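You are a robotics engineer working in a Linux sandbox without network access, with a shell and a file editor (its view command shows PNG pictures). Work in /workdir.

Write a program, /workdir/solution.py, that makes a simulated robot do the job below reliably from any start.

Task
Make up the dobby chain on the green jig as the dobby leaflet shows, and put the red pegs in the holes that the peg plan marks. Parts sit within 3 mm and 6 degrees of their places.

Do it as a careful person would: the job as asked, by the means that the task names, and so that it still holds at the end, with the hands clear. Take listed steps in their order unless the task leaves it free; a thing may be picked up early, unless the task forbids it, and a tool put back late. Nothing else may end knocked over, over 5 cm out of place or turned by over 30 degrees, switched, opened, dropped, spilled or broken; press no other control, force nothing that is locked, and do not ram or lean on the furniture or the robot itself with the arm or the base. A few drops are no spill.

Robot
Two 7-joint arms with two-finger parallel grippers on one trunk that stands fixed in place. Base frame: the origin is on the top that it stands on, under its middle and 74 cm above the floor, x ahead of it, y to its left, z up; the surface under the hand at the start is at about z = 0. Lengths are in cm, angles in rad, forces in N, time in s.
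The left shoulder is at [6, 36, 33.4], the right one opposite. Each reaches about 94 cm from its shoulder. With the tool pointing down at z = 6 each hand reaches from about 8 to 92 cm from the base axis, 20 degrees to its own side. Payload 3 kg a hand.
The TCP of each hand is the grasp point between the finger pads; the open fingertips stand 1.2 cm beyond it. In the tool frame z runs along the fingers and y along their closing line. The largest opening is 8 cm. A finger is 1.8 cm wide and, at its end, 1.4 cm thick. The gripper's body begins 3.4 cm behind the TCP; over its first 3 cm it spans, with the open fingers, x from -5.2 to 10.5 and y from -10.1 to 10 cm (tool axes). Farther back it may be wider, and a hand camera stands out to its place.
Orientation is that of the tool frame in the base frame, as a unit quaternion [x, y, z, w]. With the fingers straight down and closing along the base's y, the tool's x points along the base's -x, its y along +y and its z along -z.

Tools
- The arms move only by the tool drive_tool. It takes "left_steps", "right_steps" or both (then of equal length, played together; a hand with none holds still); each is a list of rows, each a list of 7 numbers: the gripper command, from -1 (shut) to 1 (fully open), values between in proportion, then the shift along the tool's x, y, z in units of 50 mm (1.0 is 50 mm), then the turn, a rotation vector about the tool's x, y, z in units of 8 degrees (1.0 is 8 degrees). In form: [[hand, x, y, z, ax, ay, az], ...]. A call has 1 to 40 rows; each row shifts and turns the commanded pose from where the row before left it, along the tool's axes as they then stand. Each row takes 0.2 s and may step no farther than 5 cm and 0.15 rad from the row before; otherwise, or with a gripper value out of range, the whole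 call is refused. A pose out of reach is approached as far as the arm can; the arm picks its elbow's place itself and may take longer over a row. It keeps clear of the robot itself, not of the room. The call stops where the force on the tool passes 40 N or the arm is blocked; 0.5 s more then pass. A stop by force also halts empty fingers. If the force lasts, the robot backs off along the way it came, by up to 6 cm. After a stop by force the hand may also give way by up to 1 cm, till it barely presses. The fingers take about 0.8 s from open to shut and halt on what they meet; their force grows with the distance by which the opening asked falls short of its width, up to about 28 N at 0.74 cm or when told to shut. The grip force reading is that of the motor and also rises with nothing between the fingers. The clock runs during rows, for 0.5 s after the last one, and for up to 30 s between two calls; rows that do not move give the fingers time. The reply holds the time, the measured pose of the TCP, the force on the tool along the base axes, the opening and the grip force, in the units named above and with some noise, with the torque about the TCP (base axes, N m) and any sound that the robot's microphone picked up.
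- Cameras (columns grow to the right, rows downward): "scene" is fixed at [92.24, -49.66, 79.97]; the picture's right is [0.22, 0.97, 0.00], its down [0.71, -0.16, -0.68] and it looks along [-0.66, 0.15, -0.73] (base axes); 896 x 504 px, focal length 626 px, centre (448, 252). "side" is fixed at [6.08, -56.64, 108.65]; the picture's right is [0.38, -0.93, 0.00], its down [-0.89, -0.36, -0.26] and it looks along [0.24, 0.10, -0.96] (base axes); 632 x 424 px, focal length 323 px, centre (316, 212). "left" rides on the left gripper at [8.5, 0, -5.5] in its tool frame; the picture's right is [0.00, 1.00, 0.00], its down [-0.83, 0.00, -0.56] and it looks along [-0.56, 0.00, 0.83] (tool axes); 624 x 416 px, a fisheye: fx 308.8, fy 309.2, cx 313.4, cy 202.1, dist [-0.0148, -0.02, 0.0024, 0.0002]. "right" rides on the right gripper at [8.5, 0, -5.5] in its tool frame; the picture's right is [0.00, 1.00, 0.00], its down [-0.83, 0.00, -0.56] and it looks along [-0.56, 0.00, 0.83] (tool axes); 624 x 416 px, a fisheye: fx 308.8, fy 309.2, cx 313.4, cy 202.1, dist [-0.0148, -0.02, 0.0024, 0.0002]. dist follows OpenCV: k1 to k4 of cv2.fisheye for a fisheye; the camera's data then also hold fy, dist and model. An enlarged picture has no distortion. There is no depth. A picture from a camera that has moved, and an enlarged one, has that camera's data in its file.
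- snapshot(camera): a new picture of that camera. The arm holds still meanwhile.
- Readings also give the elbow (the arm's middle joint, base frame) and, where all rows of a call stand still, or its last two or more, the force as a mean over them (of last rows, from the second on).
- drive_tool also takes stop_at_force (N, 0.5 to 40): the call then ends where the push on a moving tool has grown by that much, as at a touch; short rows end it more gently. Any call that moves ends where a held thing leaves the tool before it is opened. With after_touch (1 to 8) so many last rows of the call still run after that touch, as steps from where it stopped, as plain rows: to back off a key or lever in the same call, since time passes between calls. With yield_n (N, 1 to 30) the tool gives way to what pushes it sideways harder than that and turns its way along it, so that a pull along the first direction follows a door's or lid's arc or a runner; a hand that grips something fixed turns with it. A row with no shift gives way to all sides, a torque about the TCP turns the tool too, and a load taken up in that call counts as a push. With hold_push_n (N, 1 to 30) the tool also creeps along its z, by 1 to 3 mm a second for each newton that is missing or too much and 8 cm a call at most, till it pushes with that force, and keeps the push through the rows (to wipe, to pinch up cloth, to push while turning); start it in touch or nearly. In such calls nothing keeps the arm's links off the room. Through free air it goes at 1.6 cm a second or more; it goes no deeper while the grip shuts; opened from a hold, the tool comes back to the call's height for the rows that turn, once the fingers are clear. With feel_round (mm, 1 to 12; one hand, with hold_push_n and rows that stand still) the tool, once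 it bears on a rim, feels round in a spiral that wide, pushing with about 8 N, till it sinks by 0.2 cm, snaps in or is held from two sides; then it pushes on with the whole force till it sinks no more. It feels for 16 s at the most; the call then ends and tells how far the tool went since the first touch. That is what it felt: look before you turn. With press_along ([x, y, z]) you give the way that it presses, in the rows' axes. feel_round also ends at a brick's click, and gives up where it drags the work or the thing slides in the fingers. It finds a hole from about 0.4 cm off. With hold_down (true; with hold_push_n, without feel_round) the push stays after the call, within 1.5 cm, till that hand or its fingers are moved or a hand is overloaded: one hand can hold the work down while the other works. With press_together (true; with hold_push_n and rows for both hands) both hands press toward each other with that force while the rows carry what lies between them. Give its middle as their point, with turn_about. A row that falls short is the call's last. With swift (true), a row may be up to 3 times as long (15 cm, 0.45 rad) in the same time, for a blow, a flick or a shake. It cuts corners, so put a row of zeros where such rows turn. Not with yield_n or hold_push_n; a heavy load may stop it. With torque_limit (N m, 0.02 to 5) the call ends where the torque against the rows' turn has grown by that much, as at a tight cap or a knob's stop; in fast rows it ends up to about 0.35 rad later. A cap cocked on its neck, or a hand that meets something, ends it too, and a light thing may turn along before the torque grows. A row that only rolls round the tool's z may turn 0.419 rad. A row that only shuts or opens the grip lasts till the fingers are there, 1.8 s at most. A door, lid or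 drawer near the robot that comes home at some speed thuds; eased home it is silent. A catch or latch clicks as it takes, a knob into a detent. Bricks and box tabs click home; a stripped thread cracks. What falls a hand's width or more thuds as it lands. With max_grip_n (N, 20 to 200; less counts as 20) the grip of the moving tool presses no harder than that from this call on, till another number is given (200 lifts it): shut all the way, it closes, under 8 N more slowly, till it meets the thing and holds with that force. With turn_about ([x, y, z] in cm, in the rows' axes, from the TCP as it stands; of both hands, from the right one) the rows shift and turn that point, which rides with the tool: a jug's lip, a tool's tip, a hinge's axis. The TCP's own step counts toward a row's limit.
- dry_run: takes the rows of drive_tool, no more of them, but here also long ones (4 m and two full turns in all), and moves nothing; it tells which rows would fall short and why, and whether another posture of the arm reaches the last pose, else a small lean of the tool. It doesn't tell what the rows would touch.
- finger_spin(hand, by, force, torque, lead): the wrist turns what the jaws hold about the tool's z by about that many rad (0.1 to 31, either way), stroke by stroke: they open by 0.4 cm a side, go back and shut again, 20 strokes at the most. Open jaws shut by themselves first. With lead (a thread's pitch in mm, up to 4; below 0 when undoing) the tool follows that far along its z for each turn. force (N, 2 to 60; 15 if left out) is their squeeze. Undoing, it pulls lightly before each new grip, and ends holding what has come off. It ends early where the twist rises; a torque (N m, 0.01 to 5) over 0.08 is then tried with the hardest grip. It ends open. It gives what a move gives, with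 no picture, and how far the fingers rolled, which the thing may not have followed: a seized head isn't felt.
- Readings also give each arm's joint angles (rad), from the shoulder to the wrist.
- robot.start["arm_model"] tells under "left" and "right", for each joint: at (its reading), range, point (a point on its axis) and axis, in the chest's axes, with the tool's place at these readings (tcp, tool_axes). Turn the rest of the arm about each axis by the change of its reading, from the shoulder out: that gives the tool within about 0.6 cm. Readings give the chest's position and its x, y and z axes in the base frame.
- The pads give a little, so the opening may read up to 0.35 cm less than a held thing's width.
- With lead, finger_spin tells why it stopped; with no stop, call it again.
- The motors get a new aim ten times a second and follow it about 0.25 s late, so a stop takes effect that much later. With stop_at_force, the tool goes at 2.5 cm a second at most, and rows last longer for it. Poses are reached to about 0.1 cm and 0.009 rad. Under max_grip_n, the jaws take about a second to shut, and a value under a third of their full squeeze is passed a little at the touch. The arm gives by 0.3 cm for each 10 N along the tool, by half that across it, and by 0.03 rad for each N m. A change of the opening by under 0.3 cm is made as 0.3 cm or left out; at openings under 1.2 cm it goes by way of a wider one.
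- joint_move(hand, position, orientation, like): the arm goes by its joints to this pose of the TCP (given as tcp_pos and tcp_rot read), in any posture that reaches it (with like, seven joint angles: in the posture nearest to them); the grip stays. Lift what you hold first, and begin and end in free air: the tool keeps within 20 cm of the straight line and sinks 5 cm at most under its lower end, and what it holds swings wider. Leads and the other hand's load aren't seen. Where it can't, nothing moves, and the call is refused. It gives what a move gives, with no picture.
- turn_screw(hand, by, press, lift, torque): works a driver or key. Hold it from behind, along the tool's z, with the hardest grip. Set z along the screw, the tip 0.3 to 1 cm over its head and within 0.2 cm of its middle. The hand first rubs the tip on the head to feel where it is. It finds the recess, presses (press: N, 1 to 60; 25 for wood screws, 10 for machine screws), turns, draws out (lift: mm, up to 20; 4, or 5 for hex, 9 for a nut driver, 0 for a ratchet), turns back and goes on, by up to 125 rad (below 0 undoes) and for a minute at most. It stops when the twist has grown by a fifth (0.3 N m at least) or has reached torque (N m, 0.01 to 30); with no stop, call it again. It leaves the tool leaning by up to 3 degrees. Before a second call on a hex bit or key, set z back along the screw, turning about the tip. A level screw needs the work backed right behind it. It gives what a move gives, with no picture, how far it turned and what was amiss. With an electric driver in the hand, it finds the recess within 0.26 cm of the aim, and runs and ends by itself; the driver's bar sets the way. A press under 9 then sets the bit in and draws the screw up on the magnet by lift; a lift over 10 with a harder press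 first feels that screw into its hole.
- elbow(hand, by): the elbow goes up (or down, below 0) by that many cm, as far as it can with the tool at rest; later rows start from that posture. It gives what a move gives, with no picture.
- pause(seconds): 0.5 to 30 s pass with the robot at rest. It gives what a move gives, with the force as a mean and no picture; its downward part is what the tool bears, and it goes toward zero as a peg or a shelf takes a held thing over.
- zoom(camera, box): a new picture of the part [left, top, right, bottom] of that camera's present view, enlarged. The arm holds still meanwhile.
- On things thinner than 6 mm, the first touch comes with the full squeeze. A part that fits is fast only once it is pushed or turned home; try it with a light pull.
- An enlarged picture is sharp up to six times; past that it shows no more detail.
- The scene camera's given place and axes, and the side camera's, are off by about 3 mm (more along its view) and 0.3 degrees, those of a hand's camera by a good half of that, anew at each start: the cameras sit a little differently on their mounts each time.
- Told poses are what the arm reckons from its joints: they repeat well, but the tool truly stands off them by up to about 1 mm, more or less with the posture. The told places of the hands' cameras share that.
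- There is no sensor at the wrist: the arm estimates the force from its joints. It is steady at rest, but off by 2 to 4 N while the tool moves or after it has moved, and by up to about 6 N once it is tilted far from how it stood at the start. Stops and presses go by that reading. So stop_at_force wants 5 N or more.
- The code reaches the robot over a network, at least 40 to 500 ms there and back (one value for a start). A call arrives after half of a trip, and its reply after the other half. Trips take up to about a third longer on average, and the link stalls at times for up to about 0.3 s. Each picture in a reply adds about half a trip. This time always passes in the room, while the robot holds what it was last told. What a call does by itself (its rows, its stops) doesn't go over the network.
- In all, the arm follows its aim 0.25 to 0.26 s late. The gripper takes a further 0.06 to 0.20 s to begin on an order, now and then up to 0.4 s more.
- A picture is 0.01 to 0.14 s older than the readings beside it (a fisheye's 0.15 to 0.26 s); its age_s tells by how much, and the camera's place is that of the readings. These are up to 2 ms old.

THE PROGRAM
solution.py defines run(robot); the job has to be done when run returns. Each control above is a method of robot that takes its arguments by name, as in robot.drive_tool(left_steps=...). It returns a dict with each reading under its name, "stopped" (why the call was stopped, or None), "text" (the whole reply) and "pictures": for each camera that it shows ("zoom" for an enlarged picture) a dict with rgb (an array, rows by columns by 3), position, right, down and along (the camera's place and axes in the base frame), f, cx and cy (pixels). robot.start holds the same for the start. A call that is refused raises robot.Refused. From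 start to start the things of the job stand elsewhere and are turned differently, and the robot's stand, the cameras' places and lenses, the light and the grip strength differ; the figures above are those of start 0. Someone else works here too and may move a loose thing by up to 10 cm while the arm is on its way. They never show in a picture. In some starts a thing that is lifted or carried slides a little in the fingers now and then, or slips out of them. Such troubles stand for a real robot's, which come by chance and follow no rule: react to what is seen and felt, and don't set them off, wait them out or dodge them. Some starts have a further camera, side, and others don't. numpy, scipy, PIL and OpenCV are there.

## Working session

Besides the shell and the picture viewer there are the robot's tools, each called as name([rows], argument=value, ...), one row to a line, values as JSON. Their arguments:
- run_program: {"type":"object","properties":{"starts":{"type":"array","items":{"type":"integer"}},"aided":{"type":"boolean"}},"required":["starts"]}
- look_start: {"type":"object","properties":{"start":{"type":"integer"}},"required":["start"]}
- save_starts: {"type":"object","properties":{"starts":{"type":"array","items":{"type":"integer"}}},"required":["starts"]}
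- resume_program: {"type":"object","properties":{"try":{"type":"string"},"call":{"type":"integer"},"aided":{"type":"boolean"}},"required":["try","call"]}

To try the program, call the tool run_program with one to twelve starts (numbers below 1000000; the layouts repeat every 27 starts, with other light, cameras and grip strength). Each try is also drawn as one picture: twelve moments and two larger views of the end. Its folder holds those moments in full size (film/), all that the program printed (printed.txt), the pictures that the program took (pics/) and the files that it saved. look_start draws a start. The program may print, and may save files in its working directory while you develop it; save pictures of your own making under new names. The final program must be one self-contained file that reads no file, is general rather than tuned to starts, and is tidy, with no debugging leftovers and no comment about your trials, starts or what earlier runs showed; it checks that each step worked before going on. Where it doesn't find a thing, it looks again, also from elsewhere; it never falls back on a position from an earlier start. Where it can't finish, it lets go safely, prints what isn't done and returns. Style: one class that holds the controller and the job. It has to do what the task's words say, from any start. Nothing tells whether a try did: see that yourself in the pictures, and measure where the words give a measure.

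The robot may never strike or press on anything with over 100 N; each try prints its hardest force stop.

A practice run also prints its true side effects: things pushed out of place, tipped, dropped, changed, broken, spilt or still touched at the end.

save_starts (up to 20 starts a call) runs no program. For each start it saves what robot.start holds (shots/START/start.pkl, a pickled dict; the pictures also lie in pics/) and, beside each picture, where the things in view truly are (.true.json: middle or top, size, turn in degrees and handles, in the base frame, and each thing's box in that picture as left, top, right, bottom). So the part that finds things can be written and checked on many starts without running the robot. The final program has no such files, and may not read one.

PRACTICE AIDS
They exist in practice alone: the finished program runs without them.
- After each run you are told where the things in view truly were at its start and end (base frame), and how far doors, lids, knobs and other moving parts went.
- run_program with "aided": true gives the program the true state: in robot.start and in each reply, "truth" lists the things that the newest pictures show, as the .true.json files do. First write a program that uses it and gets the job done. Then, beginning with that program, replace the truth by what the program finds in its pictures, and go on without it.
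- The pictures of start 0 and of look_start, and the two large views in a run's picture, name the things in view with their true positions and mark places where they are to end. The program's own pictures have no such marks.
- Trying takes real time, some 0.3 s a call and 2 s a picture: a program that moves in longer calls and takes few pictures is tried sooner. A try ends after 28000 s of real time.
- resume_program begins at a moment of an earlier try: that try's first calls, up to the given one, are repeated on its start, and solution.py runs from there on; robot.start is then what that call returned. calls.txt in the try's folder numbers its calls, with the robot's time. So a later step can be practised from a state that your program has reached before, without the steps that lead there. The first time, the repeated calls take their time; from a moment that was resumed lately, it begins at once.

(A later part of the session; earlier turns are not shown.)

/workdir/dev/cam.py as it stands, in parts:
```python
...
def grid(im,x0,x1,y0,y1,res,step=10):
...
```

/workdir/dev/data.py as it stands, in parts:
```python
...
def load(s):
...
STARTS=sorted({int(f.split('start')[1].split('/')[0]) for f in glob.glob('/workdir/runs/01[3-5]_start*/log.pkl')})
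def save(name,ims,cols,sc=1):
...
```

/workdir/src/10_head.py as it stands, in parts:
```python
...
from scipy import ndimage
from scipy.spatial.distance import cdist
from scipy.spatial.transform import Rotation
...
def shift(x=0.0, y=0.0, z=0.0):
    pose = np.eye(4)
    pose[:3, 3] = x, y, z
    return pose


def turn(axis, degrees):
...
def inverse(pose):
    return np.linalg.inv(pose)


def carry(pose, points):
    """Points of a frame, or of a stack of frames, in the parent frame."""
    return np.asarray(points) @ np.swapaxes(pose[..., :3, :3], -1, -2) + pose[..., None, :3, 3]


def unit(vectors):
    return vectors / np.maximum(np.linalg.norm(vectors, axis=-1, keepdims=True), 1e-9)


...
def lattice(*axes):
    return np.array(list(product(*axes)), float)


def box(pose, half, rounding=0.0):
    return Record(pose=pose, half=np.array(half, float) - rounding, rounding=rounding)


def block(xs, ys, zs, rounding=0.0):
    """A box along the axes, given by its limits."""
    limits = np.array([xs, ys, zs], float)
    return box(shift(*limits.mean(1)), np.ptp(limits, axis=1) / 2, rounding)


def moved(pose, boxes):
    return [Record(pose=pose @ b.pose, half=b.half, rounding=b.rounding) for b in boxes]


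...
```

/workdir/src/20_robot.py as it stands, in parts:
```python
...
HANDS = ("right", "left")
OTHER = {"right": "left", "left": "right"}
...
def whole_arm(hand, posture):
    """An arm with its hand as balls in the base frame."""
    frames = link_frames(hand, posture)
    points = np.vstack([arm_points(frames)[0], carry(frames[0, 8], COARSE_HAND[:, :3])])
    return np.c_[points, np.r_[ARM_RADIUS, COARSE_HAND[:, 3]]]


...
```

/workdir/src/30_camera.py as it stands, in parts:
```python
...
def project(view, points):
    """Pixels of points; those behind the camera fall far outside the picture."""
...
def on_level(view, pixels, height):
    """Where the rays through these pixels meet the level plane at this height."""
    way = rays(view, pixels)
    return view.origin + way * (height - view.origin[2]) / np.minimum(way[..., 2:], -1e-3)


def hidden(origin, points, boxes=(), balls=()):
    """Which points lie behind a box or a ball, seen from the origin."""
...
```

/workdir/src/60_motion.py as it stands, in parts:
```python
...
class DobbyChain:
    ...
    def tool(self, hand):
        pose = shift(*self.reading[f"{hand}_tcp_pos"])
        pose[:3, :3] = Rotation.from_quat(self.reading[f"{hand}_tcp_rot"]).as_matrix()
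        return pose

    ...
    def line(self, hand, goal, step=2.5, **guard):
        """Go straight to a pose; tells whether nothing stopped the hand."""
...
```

View /workdir/dev/v.png

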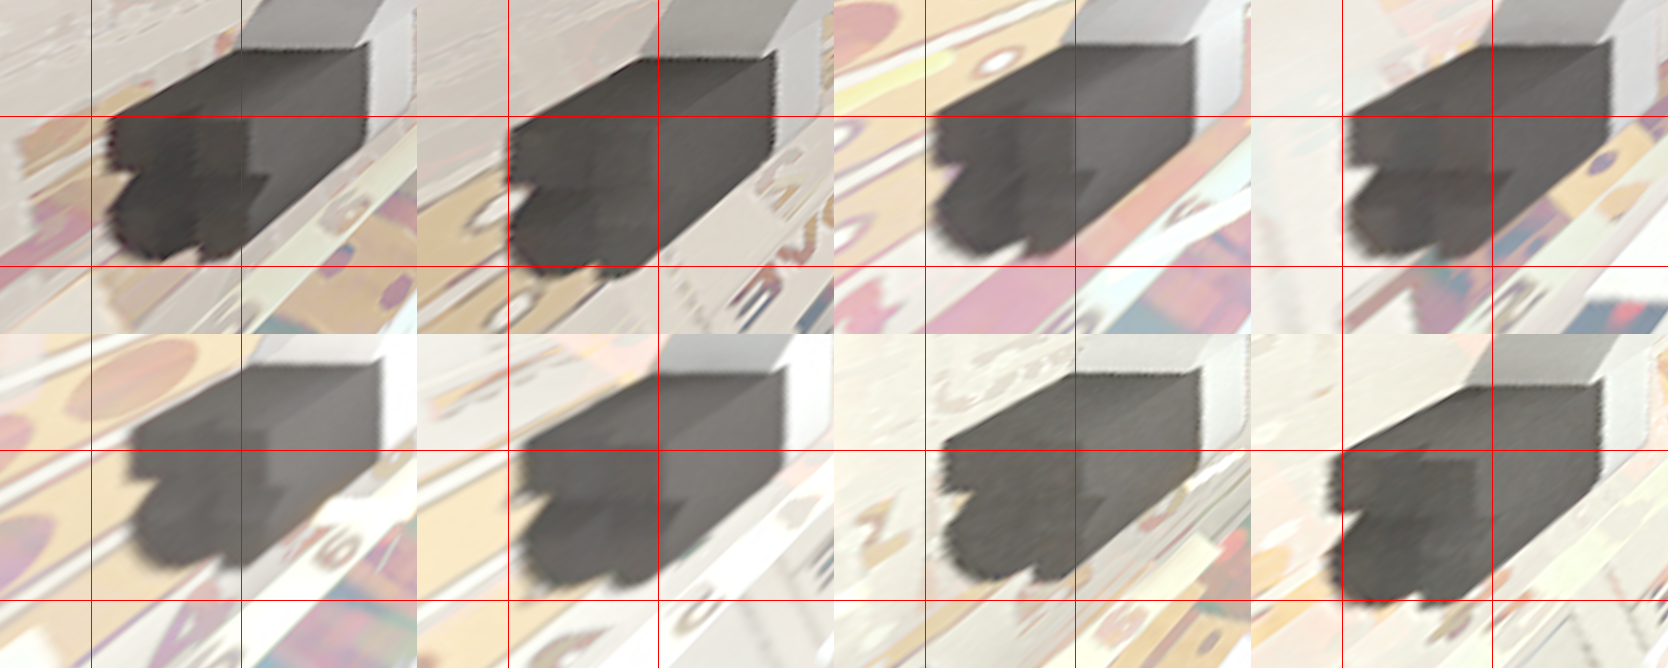

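View /workdir/dev/v2.png

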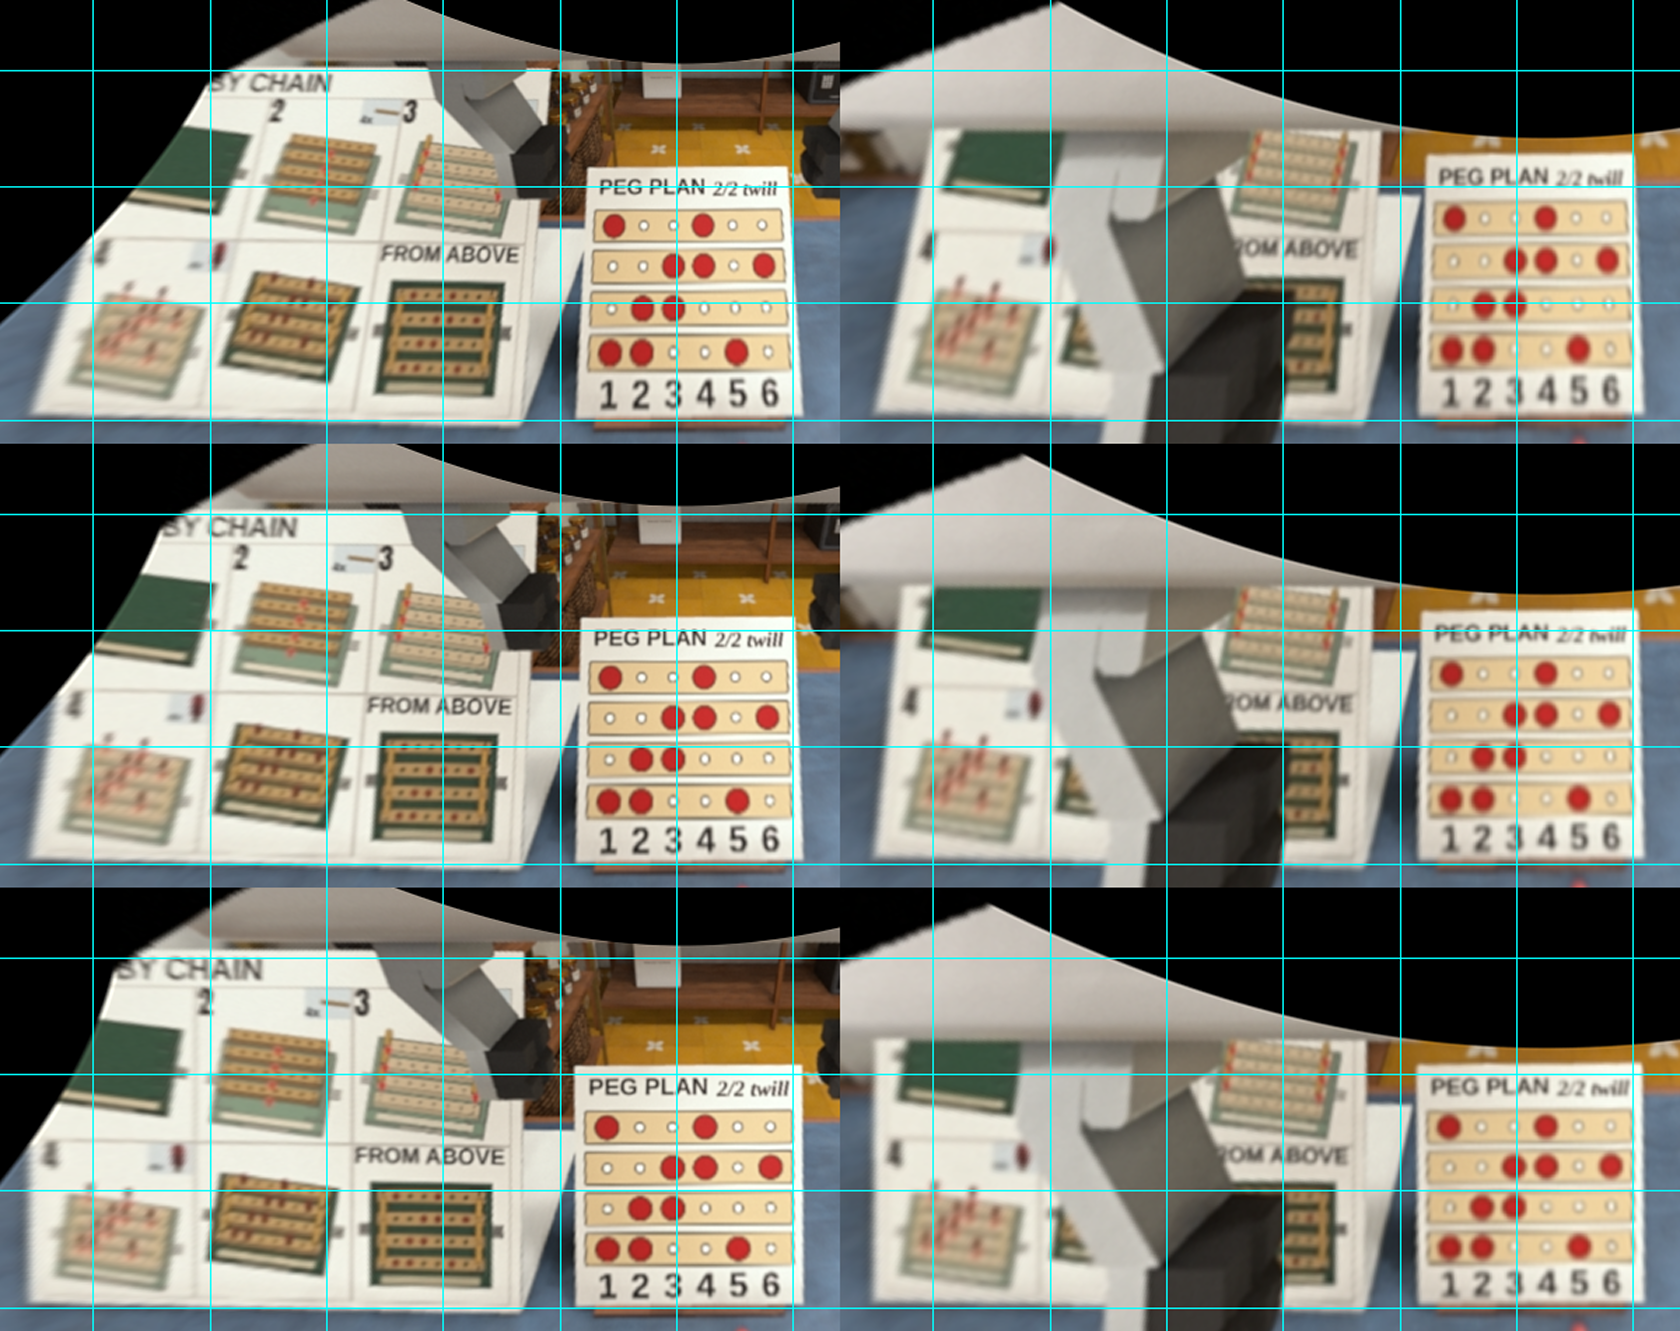

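```bash
cd /workdir; cat > dev/o4.py <<'EOF'
exec(open('/workdir/dev/data.py').read())
from collections import defaultdict
S=defaultdict(list)
def logs(im):
    L=np.log(cv2.GaussianBlur(im.astype(np.float32),(0,0),0.8)+8); return np.dstack([L[...,0]-L[...,1],L[...,1]-L[...,2],L[...,1]])
for s in STARTS:
    V,T=load(s); j=on_level(V[1],V[1].centre,1.8); row=[]
    for v in V:
        if v.tag not in('survey','jig'): continue
        F=logs(v.rgb); m=(F[...,0]+F[...,1]<-0.25)&(F[...,1]<-0.08); tb=np.median(F[m],0); row.append(tb)
        fb=moved(v.tool,[block((-1.1,1.1),(3.8,6.8),(-3.4,1.3)),block((-1.1,1.1),(-6.8,-3.8),(-3.4,1.3)),block((-2.2,2.2),(-11,11),(-12,-3.3))])
        def add(n,P):
            P=np.array(P,float).reshape(-1,3); ok=(~hidden(v.origin,P,fb))&(unit(P-v.origin)[:,2]<-0.75); uv=np.round(project(v,P[ok])).astype(int)
            for a,b in uv:
                if 0<=b<416 and 0<=a<624: S[n].append(F[b,a]-tb)
        for t in T:
            B=shift(*t['centre'])@turn('z',t['yaw'])
            if 'lag' in t['name']: add('wood',carry(B,[(x,0,.9) for x in (-5.6,0,5.6)])); 
            if 'link' in t['name'] and t['tilt']==0: add('brass',carry(B,[(0,y,z) for y in (-1,0,1) for z in (1.1,0.5)]))
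            if 'peg' in t['name'] and t['tilt']==0: add('red',carry(B,[(0,0,z) for z in (0,0.8,1.5)]))
        add('green',j+[(x,y,0) for x in (-4,5) for y in (-4,4)]); add('rack',j+[(x,y,.3) for x in (-4,0,5) for y in (-22.5,-34)])
        add('table',j+[(x,y,-1.8) for x in (-14,14) for y in (-50,-30,0,30)]); add('label',j+[(-9.2,y,0) for y in (-8.8,0,8.8)])
    print(s,np.median(row,0),np.std(row,0))
im=np.full((700,1500,3),255,np.uint8)
col=dict(wood=(200,160,60),brass=(255,0,255),red=(255,0,0),green=(0,160,0),rack=(90,40,0),table=(0,0,255),label=(0,200,200))
for n,a in S.items():
    a=np.array(a); print(n,len(a),np.percentile(a,[2,50,98],axis=0).T.tolist().__repr__()[:0],np.percentile(a,[2,50,98],axis=0).T.round(2).tolist())
    for r,g,l in a:
        cv2.circle(im,(int(150+r*300),int(600-g*300)),1,col[n],-1); cv2.circle(im,(int(1100+l*300),int(600-g*300)),1,col[n],-1)
for k in np.arange(-.5,2,.5): cv2.line(im,(int(150+k*300),0),(int(150+k*300),700),(200,200,200)); cv2.line(im,(0,int(600-k*300)),(1500,int(600-k*300)),(200,200,200)); cv2.line(im,(int(1100+k*300),0),(int(1100+k*300),700),(200,200,200))
save('dev/v.png',[im],1)
EOF
python3 dev/o4.py
```

```text
0 [-0.14 -0.13  4.34] [0.   0.   0.08]
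1 [-0.14 -0.14  4.78] [0.  0.  0.1]
4 [-0.12 -0.15  4.68] [0.  0.  0.1]
6 [-0.15 -0.14  4.74] [0.   0.   0.07]
9 [-0.14 -0.15  4.41] [0.   0.   0.06]
11 [-0.16 -0.1   4.72] [0.   0.   0.06]
13 [-0.15 -0.16  4.64] [0.01 0.01 0.07]
15 [-0.21 -0.18  4.56] [0.   0.01 0.07]
16 [-0.18 -0.14  4.59] [0.   0.   0.07]
17 [-0.16 -0.11  4.42] [0.   0.01 0.14]
21 [-0.25 -0.19  4.5 ] [0.05 0.03 0.07]
22 [nan nan nan] [nan nan nan]
wood 460  [[nan, nan, nan], [nan, nan, nan], [nan, nan, nan]]
numpy/_core/fromnumeric.py:3860: RuntimeWarning: Mean of empty slice.
  return _methods._mean(a, axis=axis, dtype=dtype,
numpy/_core/_methods.py:136: RuntimeWarning: invalid value encountered in divide
  ret = um.true_divide(
Traceback (most recent call last):
  File "/workdir/dev/o4.py", line 29, in <module>
    cv2.circle(im,(int(150+r*300),int(600-g*300)),1,col[n],-1); cv2.circle(im,(int(1100+l*300),int(600-g*300)),1,col[n],-1)
                   ~~~^^^^^^^^^^^
ValueError: cannot convert float NaN to integer
```

View /workdir/dev/v.png

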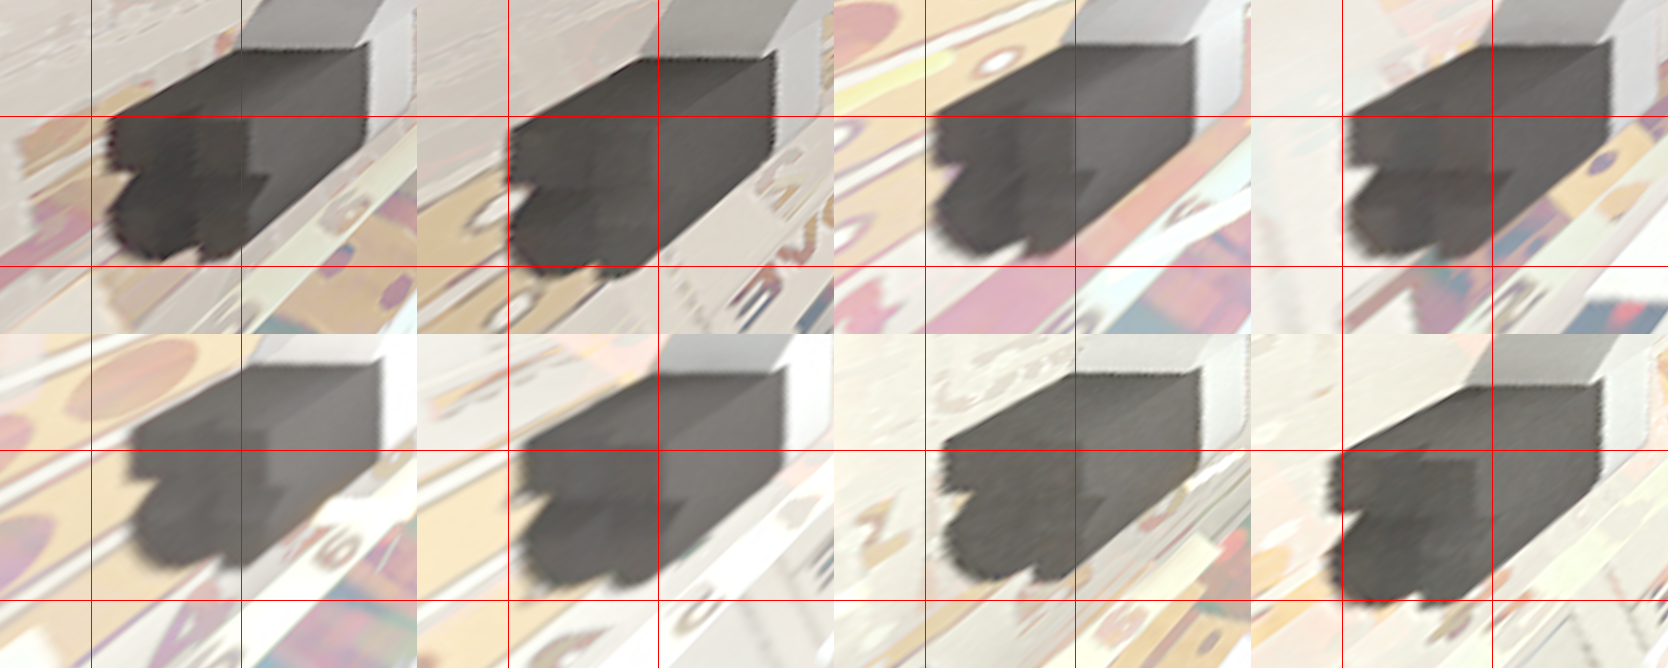

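```bash
cd /workdir; sed -i 's/m=(F\[...,0\]+F\[...,1\]<-0.25)&(F\[...,1\]<-0.08)/m=(F[...,0]+F[...,1]<-0.06)\&(F[...,1]<-0.03)\&(F[...,2]>3.8)\&(F[...,2]<5.1)/' dev/o4.py; python3 dev/o4.py
```

```text
0 [-0.12 -0.11  4.44] [0.   0.   0.09]
1 [-0.13 -0.13  4.74] [0.   0.   0.09]
4 [-0.1  -0.13  4.66] [0.   0.   0.08]
6 [-0.15 -0.14  4.72] [0.   0.   0.07]
9 [-0.14 -0.15  4.41] [0.   0.   0.06]
11 [-0.15 -0.09  4.71] [0.   0.   0.05]
13 [-0.15 -0.15  4.63] [0.01 0.01 0.07]
15 [-0.2  -0.18  4.58] [0.   0.01 0.07]
16 [-0.17 -0.14  4.58] [0.   0.   0.07]
17 [-0.14 -0.09  4.41] [0.01 0.02 0.08]
21 [-0.25 -0.18  4.5 ] [0.05 0.04 0.05]
22 [-0.1  -0.12  4.51] [0.02 0.01 0.09]
wood 460  [[0.18, 0.32, 0.37], [0.39, 0.46, 0.51], [0.27, 0.65, 0.79]]
brass 840  [[0.03, 0.37, 0.5], [0.13, 0.85, 1.0], [-0.3, 0.52, 1.13]]
red 629  [[0.65, 1.03, 1.31], [0.05, 0.17, 0.24], [-1.53, -0.49, 0.2]]
green 192  [[-0.2, -0.1, -0.01], [0.29, 0.32, 0.37], [-0.2, 0.23, 0.4]]
rack 252  [[0.39, 0.47, 0.53], [0.31, 0.4, 0.45], [-0.36, 0.14, 0.33]]
table 195  [[-0.02, 0.01, 0.58], [-0.02, 0.0, 0.48], [-0.47, 0.04, 0.68]]
label 195  [[0.05, 0.14, 0.2], [0.13, 0.24, 0.28], [0.71, 0.9, 1.08]]
```

View /workdir/dev/v.png

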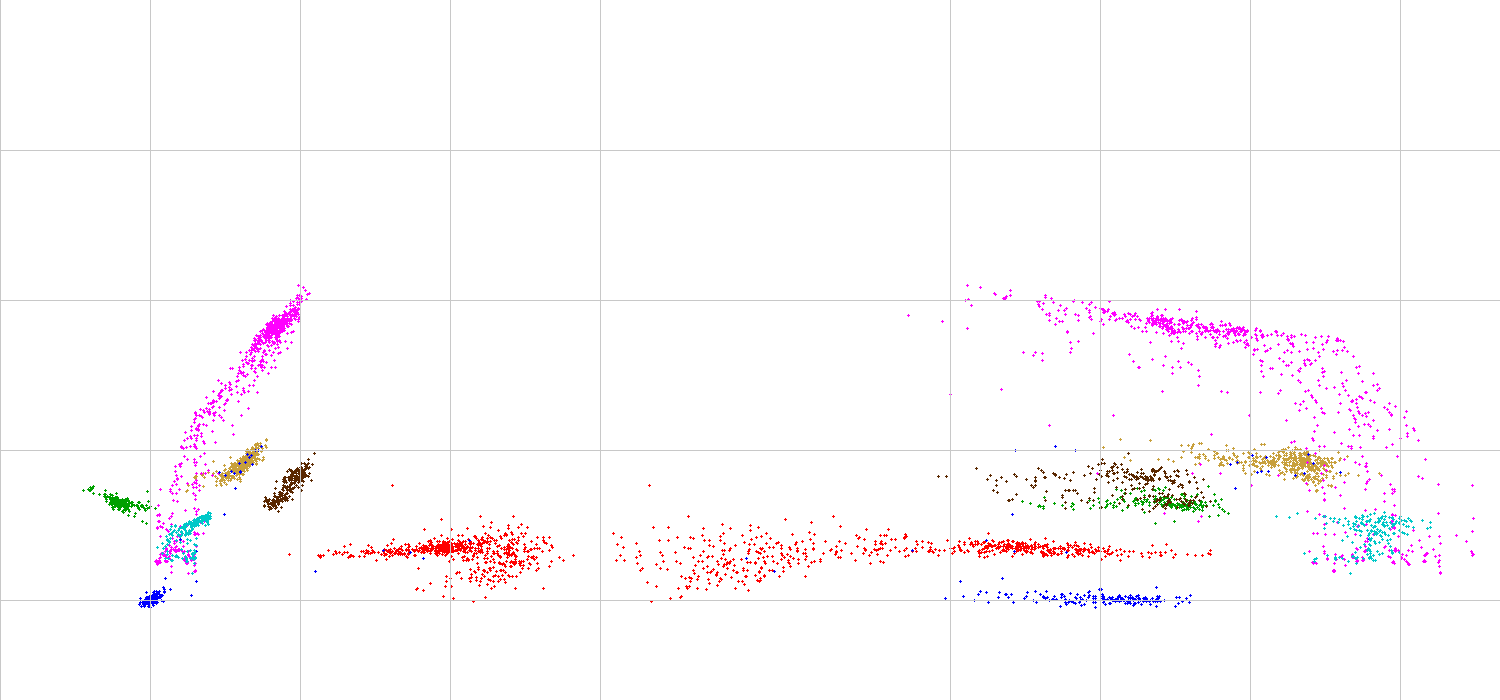

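```bash
cd /workdir/src; sed -i 's/^from scipy.spatial.distance import cdist/from scipy.spatial import ConvexHull\nfrom scipy.spatial.distance import cdist/' 10_head.py
cat >> 30_camera.py <<'EOF'
def hand_blocks(tool, opening):
    """The parts of a hand that hide things from its own camera."""
    inner = opening / 2 - 0.05
    fingers = [block((-0.95, 1.1), sorted((side * inner, side * (inner + thick))), span)
               for side in (-1, 1) for thick, span in ((1.7, (-0.6, 1.25)), (2.8, (-3.4, -0.6)))]
    return moved(tool, fingers + [block((-2.2, 2.2), (-11, 11), (-12, -3.3))])


def in_picture(view, pixels, border=3):
    height, width = view.rgb.shape[:2]
    inside = np.all((pixels > border) & (pixels < (width - 1 - border, height - 1 - border)), -1)
    if view.fisheye is not None:
        inside &= np.linalg.norm(pixels - view.centre, axis=-1) < 0.48 * width
    return inside


def visible(view, points, boxes=()):
    seen = in_picture(view, project(view, points))
    seen[seen] = ~hidden(view.origin, points[seen], [*view.blocks, *boxes], view.balls)
    return seen


def sample(image, pixels):
    pixels = np.clip(pixels, -1e4, 1e4).astype(np.float32)
    return cv2.remap(image, pixels[..., 0], pixels[..., 1], cv2.INTER_LINEAR,
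                     borderMode=cv2.BORDER_REPLICATE)


def ramp(value, low, high):
    return np.clip((value - low) / (high - low), 0, 1)


def hues(rgb):
    """Log ratios red to green and green to blue, and the log of green."""
    logs = np.log(cv2.GaussianBlur(rgb.astype(np.float32), (0, 0), 0.8) + 8)
    return logs[..., 0] - logs[..., 1], logs[..., 1] - logs[..., 2], logs[..., 1]


def table_hue(rgb):
    """The hue of the blue table top, which tells a camera's colour cast."""
    red, yellow, light = hues(rgb)
    bluish = (yellow < np.percentile(yellow, 25)) & (red < 0.1) & (light > 3.8) & (light < 5.2)
    return np.median(red[bluish]), np.median(yellow[bluish])


def colour_maps(rgb, cast):
    """How much each pixel looks like each material, from 0 to 1."""
    red, yellow, light = hues(rgb)
    red, yellow = red - cast[0], yellow - cast[1]
    lead = yellow - red
    wood = ramp(red, 0.08, 0.16) * ramp(yellow, 0.28, 0.36) * ramp(lead, 0.0, 0.07) * ramp(lead, 0.36, 0.27)
    glare = ramp(light, 5.3, 5.42) * (1 - wood)
    return {
        "red": ramp(lead, -0.2, -0.5),
        "brass": np.maximum(ramp(lead, 0.22, 0.36) * ramp(red, 0.03, 0.12), glare),
        "wood": wood,
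        "brown": ramp(lead, 0.07, 0.01) * ramp(lead, -0.35, -0.2) * ramp(yellow, 0.18, 0.28),
        "green": ramp(yellow, 0.12, 0.22) * ramp(red, 0.1, 0.02),
        "pale": ramp(yellow, 0.04, 0.1) * ramp(red, 0.0, 0.06) * ramp(light, 4.7, 4.95) * ramp(lead, -0.1, 0),
        "warm": ramp(red + yellow, 0.05, 0.3),
        "dark": ramp(light, 5.4, 3.2)}


EOF
cat > 40_things.py <<'EOF'
# ---------------------------------------------------------------- the things of the job

def ring(radius, z, x=0.0, y=0.0, count=24):
    angles = np.linspace(0, 2 * np.pi, count, endpoint=False)
    return np.c_[x + radius * np.cos(angles), y + radius * np.sin(angles), np.full(count, z)]


def piece(colour, spacing, *corners):
    """A convex piece of a model; a flat one shows only from above."""
    corners = np.vstack(corners)
    return Record(colour=colour, spacing=spacing, corners=corners, flat=np.ptp(corners[:, 2]) == 0)


def link_rim(z, inset=0.0):
    return np.vstack([ring(0.45 - inset, z, x, y, 16) for x in (-1.55, 1.55) for y in (-0.15, 0.15)])


LAG_HALF = np.array([10.8, 1.3, 0.9])
PEG_HOLES = np.array([7.0, 4.2, 1.4, -1.4, -4.2, -7.0])
PIN_HOLES = lattice((-9.6, 9.6), (-0.7, 0.7))
LAG_HOLES = ([piece("dark", 0.17, ring(0.38, 0.9, x)) for x in PEG_HOLES]
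             + [piece("dark", 0.15, ring(0.225, 0.9, x, y)) for x, y in PIN_HOLES])
# Each part has its origin in its middle and z up as it sits in the chain; long parts lie along x.
MODELS = {
    "lag": [piece("wood", 0.6, lattice((-1, 1), (-1, 1), (-1, 1)) * LAG_HALF)] + LAG_HOLES,
    "link": [piece("brass", 0.15, link_rim(0.2), link_rim(1.05), link_rim(1.1, 0.05))]
            + [piece("warm", 0.2, ring(0.17, 0.2, x, 0, 12), ring(0.17, -0.9, x, 0, 12),
                     ring(0.07, -1.1, x, 0, 12)) for x in (-1.5, 1.5)],
    "peg": [piece("red", 0.12, ring(0.6, -0.4), ring(0.6, 1.55), ring(0.54, 1.72), ring(0.38, 1.8)),
            piece("wood", 0.12, ring(0.35, -0.4), ring(0.35, -1.62), ring(0.2, -1.8))],
    "jig": [piece("green", 1.5, lattice((-11.1, 9.4), (-12.2, 12.2), (0, 1.8))),
            piece("pale", 0.4, lattice((-10.9, -9.05), (-10, 10), (1.8,)))],
    "rack": [piece("brown", 0.8, lattice((-10.5, 10.5), (-4.1, 4.1), (0, 2.1)))]}
# A card's origin is under the middle of its lower edge; x runs back and the face leans that way.
CARD_FACE = shift(z=0.3) @ turn("y", -60)
CARD_SIZES = {"leaflet": (29.7, 42.0), "plan": (20.4, 19.4)}
MODELS.update({name: [piece("pale", 0.8, carry(CARD_FACE, lattice((0, high), (-wide / 2, wide / 2), (0, -0.1))))]
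               for name, (high, wide) in CARD_SIZES.items()})
# The marks of the peg plan: rows from the numbers upward, columns 1 to 6.
PLAN_MARKS = carry(CARD_FACE, lattice(4.8 + 3.47 * np.arange(4), 2.76 * (2.5 - np.arange(6)), (0,)))
# The finger pads of the open hand as its camera sees them, traced on the planes of their faces.
PAD_OUTLINE = np.array([(-0.75, -0.55), (0.9, -1.42), (2.42, -1.42), (2.42, -0.25), (0.85, 1.1),
                        (-0.2, 1.13), (-0.68, 0.85), (-0.78, 0.3)])
PADS = [piece("dark", 0.15, np.insert(PAD_OUTLINE, 1, side * 4.0, 1)) for side in (-1, 1)]

SLOTS = np.array([-6.6, -2.2, 2.2, 6.6])
BODIES = {
    "lag": [box(np.eye(4), LAG_HALF)],
    "link": [block((-2, 2), (-0.6, 0.6), (0.2, 1.1), 0.2), block((-1.75, 1.75), (-0.3, 0.3), (-1.1, 0.6), 0.2)],
    "peg": [block((-0.6, 0.6), (-0.6, 0.6), (-1.9, 2.0), 0.58)],
    "jig": [block((-11.1, 9.4), (-12.2, 12.2), (-1, 1.8)), block((-1.1, 1.1), (-14.2, 14.2), (-1, 0.3)),
            block((-0.5, 0.5), (-13.7, 13.7), (-1, 0.7)),
            block((-8.6, 8.6), (10.9, 12.2), (0, 2.8)), block((-8.6, 8.6), (-12.2, -10.9), (0, 2.8))]
           + [block((x - 0.85, x + 0.85), (y - 1.2, y + 1.2), (0, 2.6))
              for x in (-8.5, -4.4, 0, 4.4, 8.5) for y in (-9.2, 9.2)],
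    "rack": [block((-10.6, 10.6), (-4.2, 4.2), (-1, 2.1))]}
BODIES.update({name: moved(CARD_FACE, [block((-1, high), (-wide / 2, wide / 2), (-3, 0.05))])
               + [block((1, high * 0.6), (-wide / 2, wide / 2), (-1, 1.5))]
               for name, (high, wide) in CARD_SIZES.items()})

# The ways a small part may rest, by the height of its coloured body over the ground:
# that body's footprint, and the poses that go with it (over holes only, where marked).
RESTS = {
    "peg": [(2.0, (1.2, 1.2), [(shift(z=1.8), False), (shift(z=0.4), True)]),
            (0.6, (2.2, 1.2), [(turn("z", yaw) @ shift(-0.7, 0, 0.6) @ turn("y", 90), False)
                               for yaw in (0, 180)])],
    "link": [(1.75, (4.0, 1.2), [(shift(z=1.1), False)]),
             (0.55, (4.0, 1.1), [(shift(z=1.1) @ turn("x", 180), False), (shift(z=-0.2), True)]
              + [(turn("z", yaw) @ shift(0, 0.65, 0.6) @ turn("x", 90), False) for yaw in (0, 180)])]}
COLOURS = {"lag": "wood", "link": "brass", "peg": "red"}


EOF
cat > 50_finding.py <<'EOF'
# ---------------------------------------------------------------- finding things in pictures

def outline(view, pose, model, boxes):
    """Points along a model's visible contours, their outward normals and their pieces."""
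    points, normals, owners, first = [], [], [], None
    for number, part in enumerate(model):
        corners = carry(pose, part.corners)
        if part.flat and unit(view.origin - corners[0]) @ pose[:3, 2] < 0.2:
            continue
        cone = ConvexHull(np.vstack([view.origin, corners]), qhull_options="QJ")
        rim = (cone.simplices == 0).any(1)
        if not rim.any():
            continue
        start, end = corners[np.sort(cone.simplices[rim])[:, 1:].T - 1]
        lengths = np.linalg.norm(np.cross(end - start, unit(start - view.origin)), axis=1) + 1e-9
        reached = np.cumsum(lengths)
        along = np.arange(part.spacing / 2, reached[-1], part.spacing)
        edge = np.searchsorted(reached, along)
        spots = end[edge] + (start - end)[edge] * ((reached[edge] - along) / lengths[edge])[:, None]
        outward = cone.equations[rim, :3]
        free = np.ones(len(spots), bool)
        if first is None:
            first = outward
        elif not part.flat:
            free = ((spots - view.origin) @ first.T).max(1) > 0.06
        points.append(spots[free])
        normals.append(outward[edge][free])
        owners.append(np.full(free.sum(), number))
    if not points:
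        return np.zeros((0, 3)), np.zeros((0, 3)), np.zeros(0, int)
    points, normals, owners = (np.concatenate(values) for values in (points, normals, owners))
    seen = visible(view, points, boxes)
    return points[seen], normals[seen], owners[seen]


def edges_near(view, points, normals, colours, reach):
    """The offsets and strengths of the best few edges along each normal, and their tolerance."""
    pixel = np.linalg.norm(points - view.origin, axis=1) / view.focal[0]
    span = np.maximum(reach / 12, 1.2 * pixel)
    step = np.maximum(reach / 24, span / 3)
    steps = np.arange(-24, 25)
    offsets = steps * step[:, None]
    centre = project(view, points)
    rate = (project(view, points + 0.01 * normals) - centre) / 0.01

    def profile(image, gap, rows=slice(None)):
        places = (offsets + gap * span[:, None])[rows]
        return sample(image, centre[rows, None] + places[..., None] * rate[rows, None])

    inner, outer = profile(view.smooth, -1), profile(view.smooth, 1)
    change = np.linalg.norm(inner - outer, axis=-1) / (inner.mean((1, 2))[:, None] + 40)
    change = ndimage.gaussian_filter1d(change, 1.0, axis=1)
    agreement = np.zeros_like(change)
    for colour in set(colours):
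        rows = colours == colour
        agreement[rows] = profile(view.maps[colour], -2, rows) - profile(view.maps[colour], 2, rows)
    strength = change / (change + 0.2) * (0.2 + 0.8 * ramp(agreement, 0, 0.4))
    before, here, after = change[:, :-2], change[:, 1:-1], change[:, 2:]
    peaks = (here >= before) & (here > after) & (np.abs(offsets[:, 1:-1]) < reach + span[:, None])
    places = offsets[:, 1:-1] + step[:, None] * (before - after) / (2 * (before + after) - 4 * here - 1e-9)
    strength = np.where(peaks, strength[:, 1:-1], 0)
    best = np.argsort(-strength, axis=1)[:, :4]
    return (np.take_along_axis(np.where(peaks, places, 0), best, 1), np.take_along_axis(strength, best, 1),
            np.maximum(span, reach / 6))


def fit(views, pose, model, freedom, reaches, boxes=(), axes=np.eye(3)):
    """Shift and turn a model, about its origin, till its contours lie on edges in the pictures.

    freedom gives the doubt in each of three shifts (cm) and three turns (degrees) along the
    columns of axes; edges are sought within each of the reaches in turn. Returns the pose, the
    mean match of the contour points from 0 to 1 and their number.
    """
    scale = np.array(freedom) * np.r_[1, 1, 1, np.full(3, np.pi / 180)]
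    basis = (np.kron(np.eye(2), axes) * scale)[:, scale > 0]
    random = np.random.default_rng(0)
    total = np.zeros(basis.shape[1])
    names = np.array([part.colour for part in model])
    quality = count = 0
    for reach in reaches:
        found = []
        for view in views:
            points, normals, owners = outline(view, pose, model, boxes)
            if len(points):
                rates = np.c_[normals, np.cross(points - pose[:3, 3], normals)] @ basis
                found.append((rates, *edges_near(view, points, normals, names[owners], reach)))
        if not found:
            return Record(pose=pose, quality=0.0, count=0)
        rates, places, strengths, tolerance = (np.concatenate(values) for values in zip(*found))
        count, rows = len(rates), np.arange(len(rates))
        trials = random.normal(size=(40, len(total))) * np.minimum(1, 0.4 * reach / (rates.std(0) + 1e-9))
        trials[0] = 0
        for width in (3, 2, 1.4, 1, 1, 1):
            misses = places - (trials @ rates.T)[..., None]
            closeness = 1 / (1 + (misses / (width * tolerance[:, None])) ** 2)
            chosen = (strengths * closeness).argmax(2)
            near = np.take_along_axis(closeness, chosen[..., None], 2)[..., 0]
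            match = strengths[rows, chosen] * near
            weights = match * near / (width * tolerance) ** 2
            normal = (weights[:, None] * rates.T) @ rates + 0.5 * np.eye(len(total))
            pull = (weights * places[rows, chosen]) @ rates - 0.5 * total
            trials = np.linalg.solve(normal, pull[..., None])[..., 0]
        best = np.argmax(match.sum(1) - 0.5 * ((trials + total) ** 2).sum(1))
        total, quality = total + trials[best], match[best].mean()
        way = basis @ trials[best]
        pose = shift(*way[:3]) @ pose
        pose[:3, :3] = Rotation.from_rotvec(way[3:]).as_matrix() @ pose[:3, :3]
    return Record(pose=pose, quality=quality, count=count)


def ground_height(points, supports):
    """The height of the highest support under each point."""
    height = np.zeros(points.shape[:-1])
    for b in supports:
        local = (points - b.pose[:3, 3]) @ b.pose[:3, :3]
        over = np.all(np.abs(local[..., :2]) < b.half[:2], -1)
        height[over] = np.maximum(height[over], b.pose[2, 3] + b.half[2])
    return height


def chart(views, xs, ys, cell, boxes=(), supports=()):
    """A grid over the table, with the weight that each view has in each cell."""
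    x, y = np.meshgrid(np.arange(*xs, cell), np.arange(*ys, cell), indexing="ij")
    points = np.stack([x, y, 0 * x], -1)
    points[..., 2] = ground_height(points, supports)
    stride = max(1, int(0.6 / cell))
    coarse = points[::stride, ::stride] + (0, 0, 1.2)
    weights = []
    for view in views:
        steep = ramp(-unit(coarse - view.origin)[..., 2], 0.45, 1.0)
        weight = cv2.erode((steep * visible(view, coarse, boxes)).astype(np.float32), np.ones((3, 3)))
        weights.append(np.kron(weight, np.ones((stride, stride), np.float32))[:len(x), :x.shape[1]])
    return Record(points=points, cell=cell, views=views, weights=weights)


def sweep(grid, colour, height):
    """How much each cell, at this height over its ground, has the colour in the views that see it."""
    total = np.zeros(grid.points.shape[:2], np.float32)
    for view, weight in zip(grid.views, grid.weights):
        if weight.any():
            part = ndimage.find_objects((weight > 0).astype(int))[0]
            pixels = project(view, grid.points[part] + (0, 0, height))
            total[part] += weight[part] * sample(view.maps[colour], pixels)
    return total / np.maximum(sum(grid.weights), 0.1)


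def patches(grid, image, size, rim, yaws, least, most, open_back=False):
    """Poses of the best rectangles of this size that are filled in the image and have an empty rim."""
    half = int((np.hypot(*size) / 2 + 1.5 * rim) / grid.cell)
    x, y = np.mgrid[-half:half + 1, -half:half + 1] * grid.cell
    scores = []
    for yaw in np.radians(yaws):
        along, across = x * np.cos(yaw) + y * np.sin(yaw), y * np.cos(yaw) - x * np.sin(yaw)
        outside = np.maximum(np.abs(along) - size[0] / 2, np.abs(across) - size[1] / 2)
        inside = ramp(outside, grid.cell / 2, -grid.cell / 2)
        around = (outside > rim / 3) & (outside < rim * 4 / 3) & ~(open_back & (along > size[0] / 2))
        scores.append(cv2.filter2D(image, -1, inside / inside.sum() - around / around.sum(),
                                   borderType=cv2.BORDER_CONSTANT))
    best, yaw = np.max(scores, 0), np.array(yaws)[np.argmax(scores, 0)]
    poses = []
    while len(poses) < most and best.max() > least:
        cell = np.unravel_index(best.argmax(), best.shape)
        poses.append(shift(*grid.points[cell]) @ turn("z", yaw[cell]))
        local = (grid.points - poses[-1][:3, 3]) @ poses[-1][:3, :3]
        best[np.all(np.abs(local[..., :2]) < np.array(size) * 0.6 + 0.5, -1)] = 0
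    return poses


EOF
cat > /workdir/dev/data2.py <<'EOF'
exec(open('/workdir/dev/data.py').read())
def prep(V,calib=True):
    cast={}
    for h in HANDS:
        W=[table_hue(v.rgb) for v in V if v.hand==h and v.tag=='survey']
        if W: cast[h]=np.median(W,0)
    for v in V:
        v.maps=colour_maps(v.rgb,cast.get(v.hand,cast['right'])); v.smooth=cv2.GaussianBlur(v.rgb.astype(np.float32),(0,0),0.7)
        v.blocks=hand_blocks(v.tool,v.reading[v.hand+'_width'])
        v.balls=np.vstack([whole_arm(OTHER[v.hand],np.array(v.reading[OTHER[v.hand]+'_joint angles'])),whole_arm(v.hand,np.array(v.reading[v.hand+'_joint angles']))[:24]])
    err={}
    for h in HANDS:
        W=[]
        for v in V:
            if v.hand==h and v.fisheye is not None:
                I=inverse(v.tool); W.append(Record(**{**vars(v),'origin':carry(I,[v.origin])[0],'axes':v.axes@v.tool[:3,:3],'blocks':[],'balls':[]}))
        if W:
            f=fit(W,np.eye(4),PADS,(.3,.3,.3,0,0,0),(0.6,0.25,0.12)); err[h]=(f.pose[:3,3],f.quality,len(W))
            if calib:
                for v in V:
                    if v.hand==h: v.origin=v.origin-v.tool[:3,:3]@f.pose[:3,3]
    return err
def draw(v,pose,model,im=None,col=(0,255,255),sc=1,boxes=()):
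    if im is None: im=cv2.resize(v.rgb,None,fx=sc,fy=sc,interpolation=cv2.INTER_CUBIC)
    P,N,O=outline(v,pose,model,boxes)
    for a,b in (project(v,P)+.5)*sc-.5: cv2.circle(im,(int(round(a*8)),int(round(b*8))),8,col,-1,cv2.LINE_AA,3)
    return im
EOF
cat > /workdir/dev/o5.py <<'EOF'
exec(open('/workdir/dev/data2.py').read())
E=[];ims=[]
for s in STARTS:
    V,T=load(s); t=time.time(); e=prep(V); E+=[x[0] for x in e.values()]
    t1=time.time()
    G=chart([V[0]],(0,60),(-80,50),0.5); P=patches(G,sweep(G,'green',1.8),(20.5,24.4),3,[-6,0,6],0.4,1)
    J=fit(V[1:3],P[0]@shift(0.85),MODELS['jig'],(1,1,0,0,0,3),(1.5,0.5,0.2))
    J2=fit([v for v in V if v.tag=='survey'],J.pose,MODELS['jig'],(1,1,0.3,0,0,3),(0.5,0.3))
    yaw=lambda T: np.degrees(np.arctan2(T[1,0],T[0,0])).round(2)
    print(s,{h:(x[0],round(x[1],2),x[2]) for h,x in e.items()},J.pose[:3,3],yaw(J.pose),round(J.quality,2),J2.pose[:3,3],yaw(J2.pose),round(J2.quality,2),V[1].rgb.max((0,1)),round(t1-t,1),round(time.time()-t1,1))
    if len(ims)<2: ims.append(draw(V[2],J.pose,MODELS['jig'],sc=1.5))
print(np.mean(E,0),np.std(E,0))
save('/workdir/dev/v.png',ims,2)
EOF
cd /workdir; python3 dev/o5.py
```

```text
0 {'right': (array([-0.07, -0.04,  0.04]), np.float64(0.57), 11)} [ 33.52 -32.98   0.  ] 0.13 0.6 [ 33.47 -33.09  -0.02] 0.08 0.64 [255 255 254] 0.4 0.3
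1 {'right': (array([-0.13, -0.01, -0.08]), np.float64(0.56), 8), 'left': (array([ 0.11,  0.11, -0.28]), np.float64(0.59), 3)} [33.47  6.93  0.  ] -0.0 0.6 [33.42  6.92  0.17] 0.07 0.56 [252 255 255] 0.4 0.3
4 {'right': (array([-0.13, -0.05,  0.06]), np.float64(0.55), 11)} [ 33.32 -33.05   0.  ] -0.12 0.59 [ 33.32 -33.     0.13] -0.05 0.57 [255 255 255] 0.4 0.3
6 {'right': (array([ 0.04, -0.07, -0.17]), np.float64(0.55), 8), 'left': (array([-0.25, -0.03,  0.07]), np.float64(0.53), 3)} [33.36  6.83  0.  ] -0.16 0.55 [33.36  6.88  0.05] -0.03 0.58 [255 255 255] 0.4 0.3
9 {'right': (array([-0.08, -0.  , -0.14]), np.float64(0.54), 11)} [ 33.4  -33.04   0.  ] -0.02 0.6 [ 33.39 -32.99   0.1 ] -0.01 0.62 [246 255 255] 0.4 0.3
11 {'right': (array([-0.13, -0.07, -0.06]), np.float64(0.56), 11)} [ 33.4  -43.07   0.  ] -0.03 0.6 [ 33.4  -43.16   0.05] 0.03 0.63 [255 255 255] 0.4 0.3
13 {'right': (array([-0.16,  0.06,  0.06]), np.float64(0.54), 8), 'left': (array([-0.1 , -0.03, -0.21]), np.float64(0.51), 3)} [33.3   6.92  0.  ] -0.09 0.59 [33.31  6.98 -0.04] -0.07 0.56 [255 255 255] 0.4 0.3
15 {'right': (array([-0.12, -0.04, -0.01]), np.float64(0.56), 8), 'left': (array([-0.34, -0.03,  0.04]), np.float64(0.54), 3)} [33.36  6.91  0.  ] -0.01 0.58 [33.33  6.99  0.03] 0.03 0.58 [231 246 252] 0.4 0.3
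16 {'right': (array([-0.05,  0.19,  0.02]), np.float64(0.52), 11)} [ 33.35 -32.99   0.  ] -0.02 0.58 [ 33.36 -33.13   0.07] -0.04 0.63 [238 248 244] 0.4 0.3
17 {'right': (array([-0.15,  0.08, -0.09]), np.float64(0.5), 8), 'left': (array([-0.11,  0.05, -0.19]), np.float64(0.54), 3)} [33.45 -2.93  0.  ] -0.12 0.58 [33.46 -3.08  0.14] -0.07 0.58 [255 255 255] 0.3 0.3
21 {'right': (array([-0.13,  0.05, -0.02]), np.float64(0.54), 8), 'left': (array([-0.19,  0.02,  0.09]), np.float64(0.57), 3)} [33.3   6.93  0.  ] -0.18 0.57 [33.31  6.96  0.12] -0.05 0.58 [205 248 255] 0.4 0.3
22 {'right': (array([-0.17, -0.02, -0.23]), np.float64(0.53), 8), 'left': (array([ 0.08, -0.  ,  0.04]), np.float64(0.55), 3)} [33.37  6.89  0.  ] -0.27 0.59 [33.39  6.96  0.14] -0.02 0.58 [238 235 232] 0.3 0.3
[-0.11  0.01 -0.06] [0.1  0.06 0.11]
```

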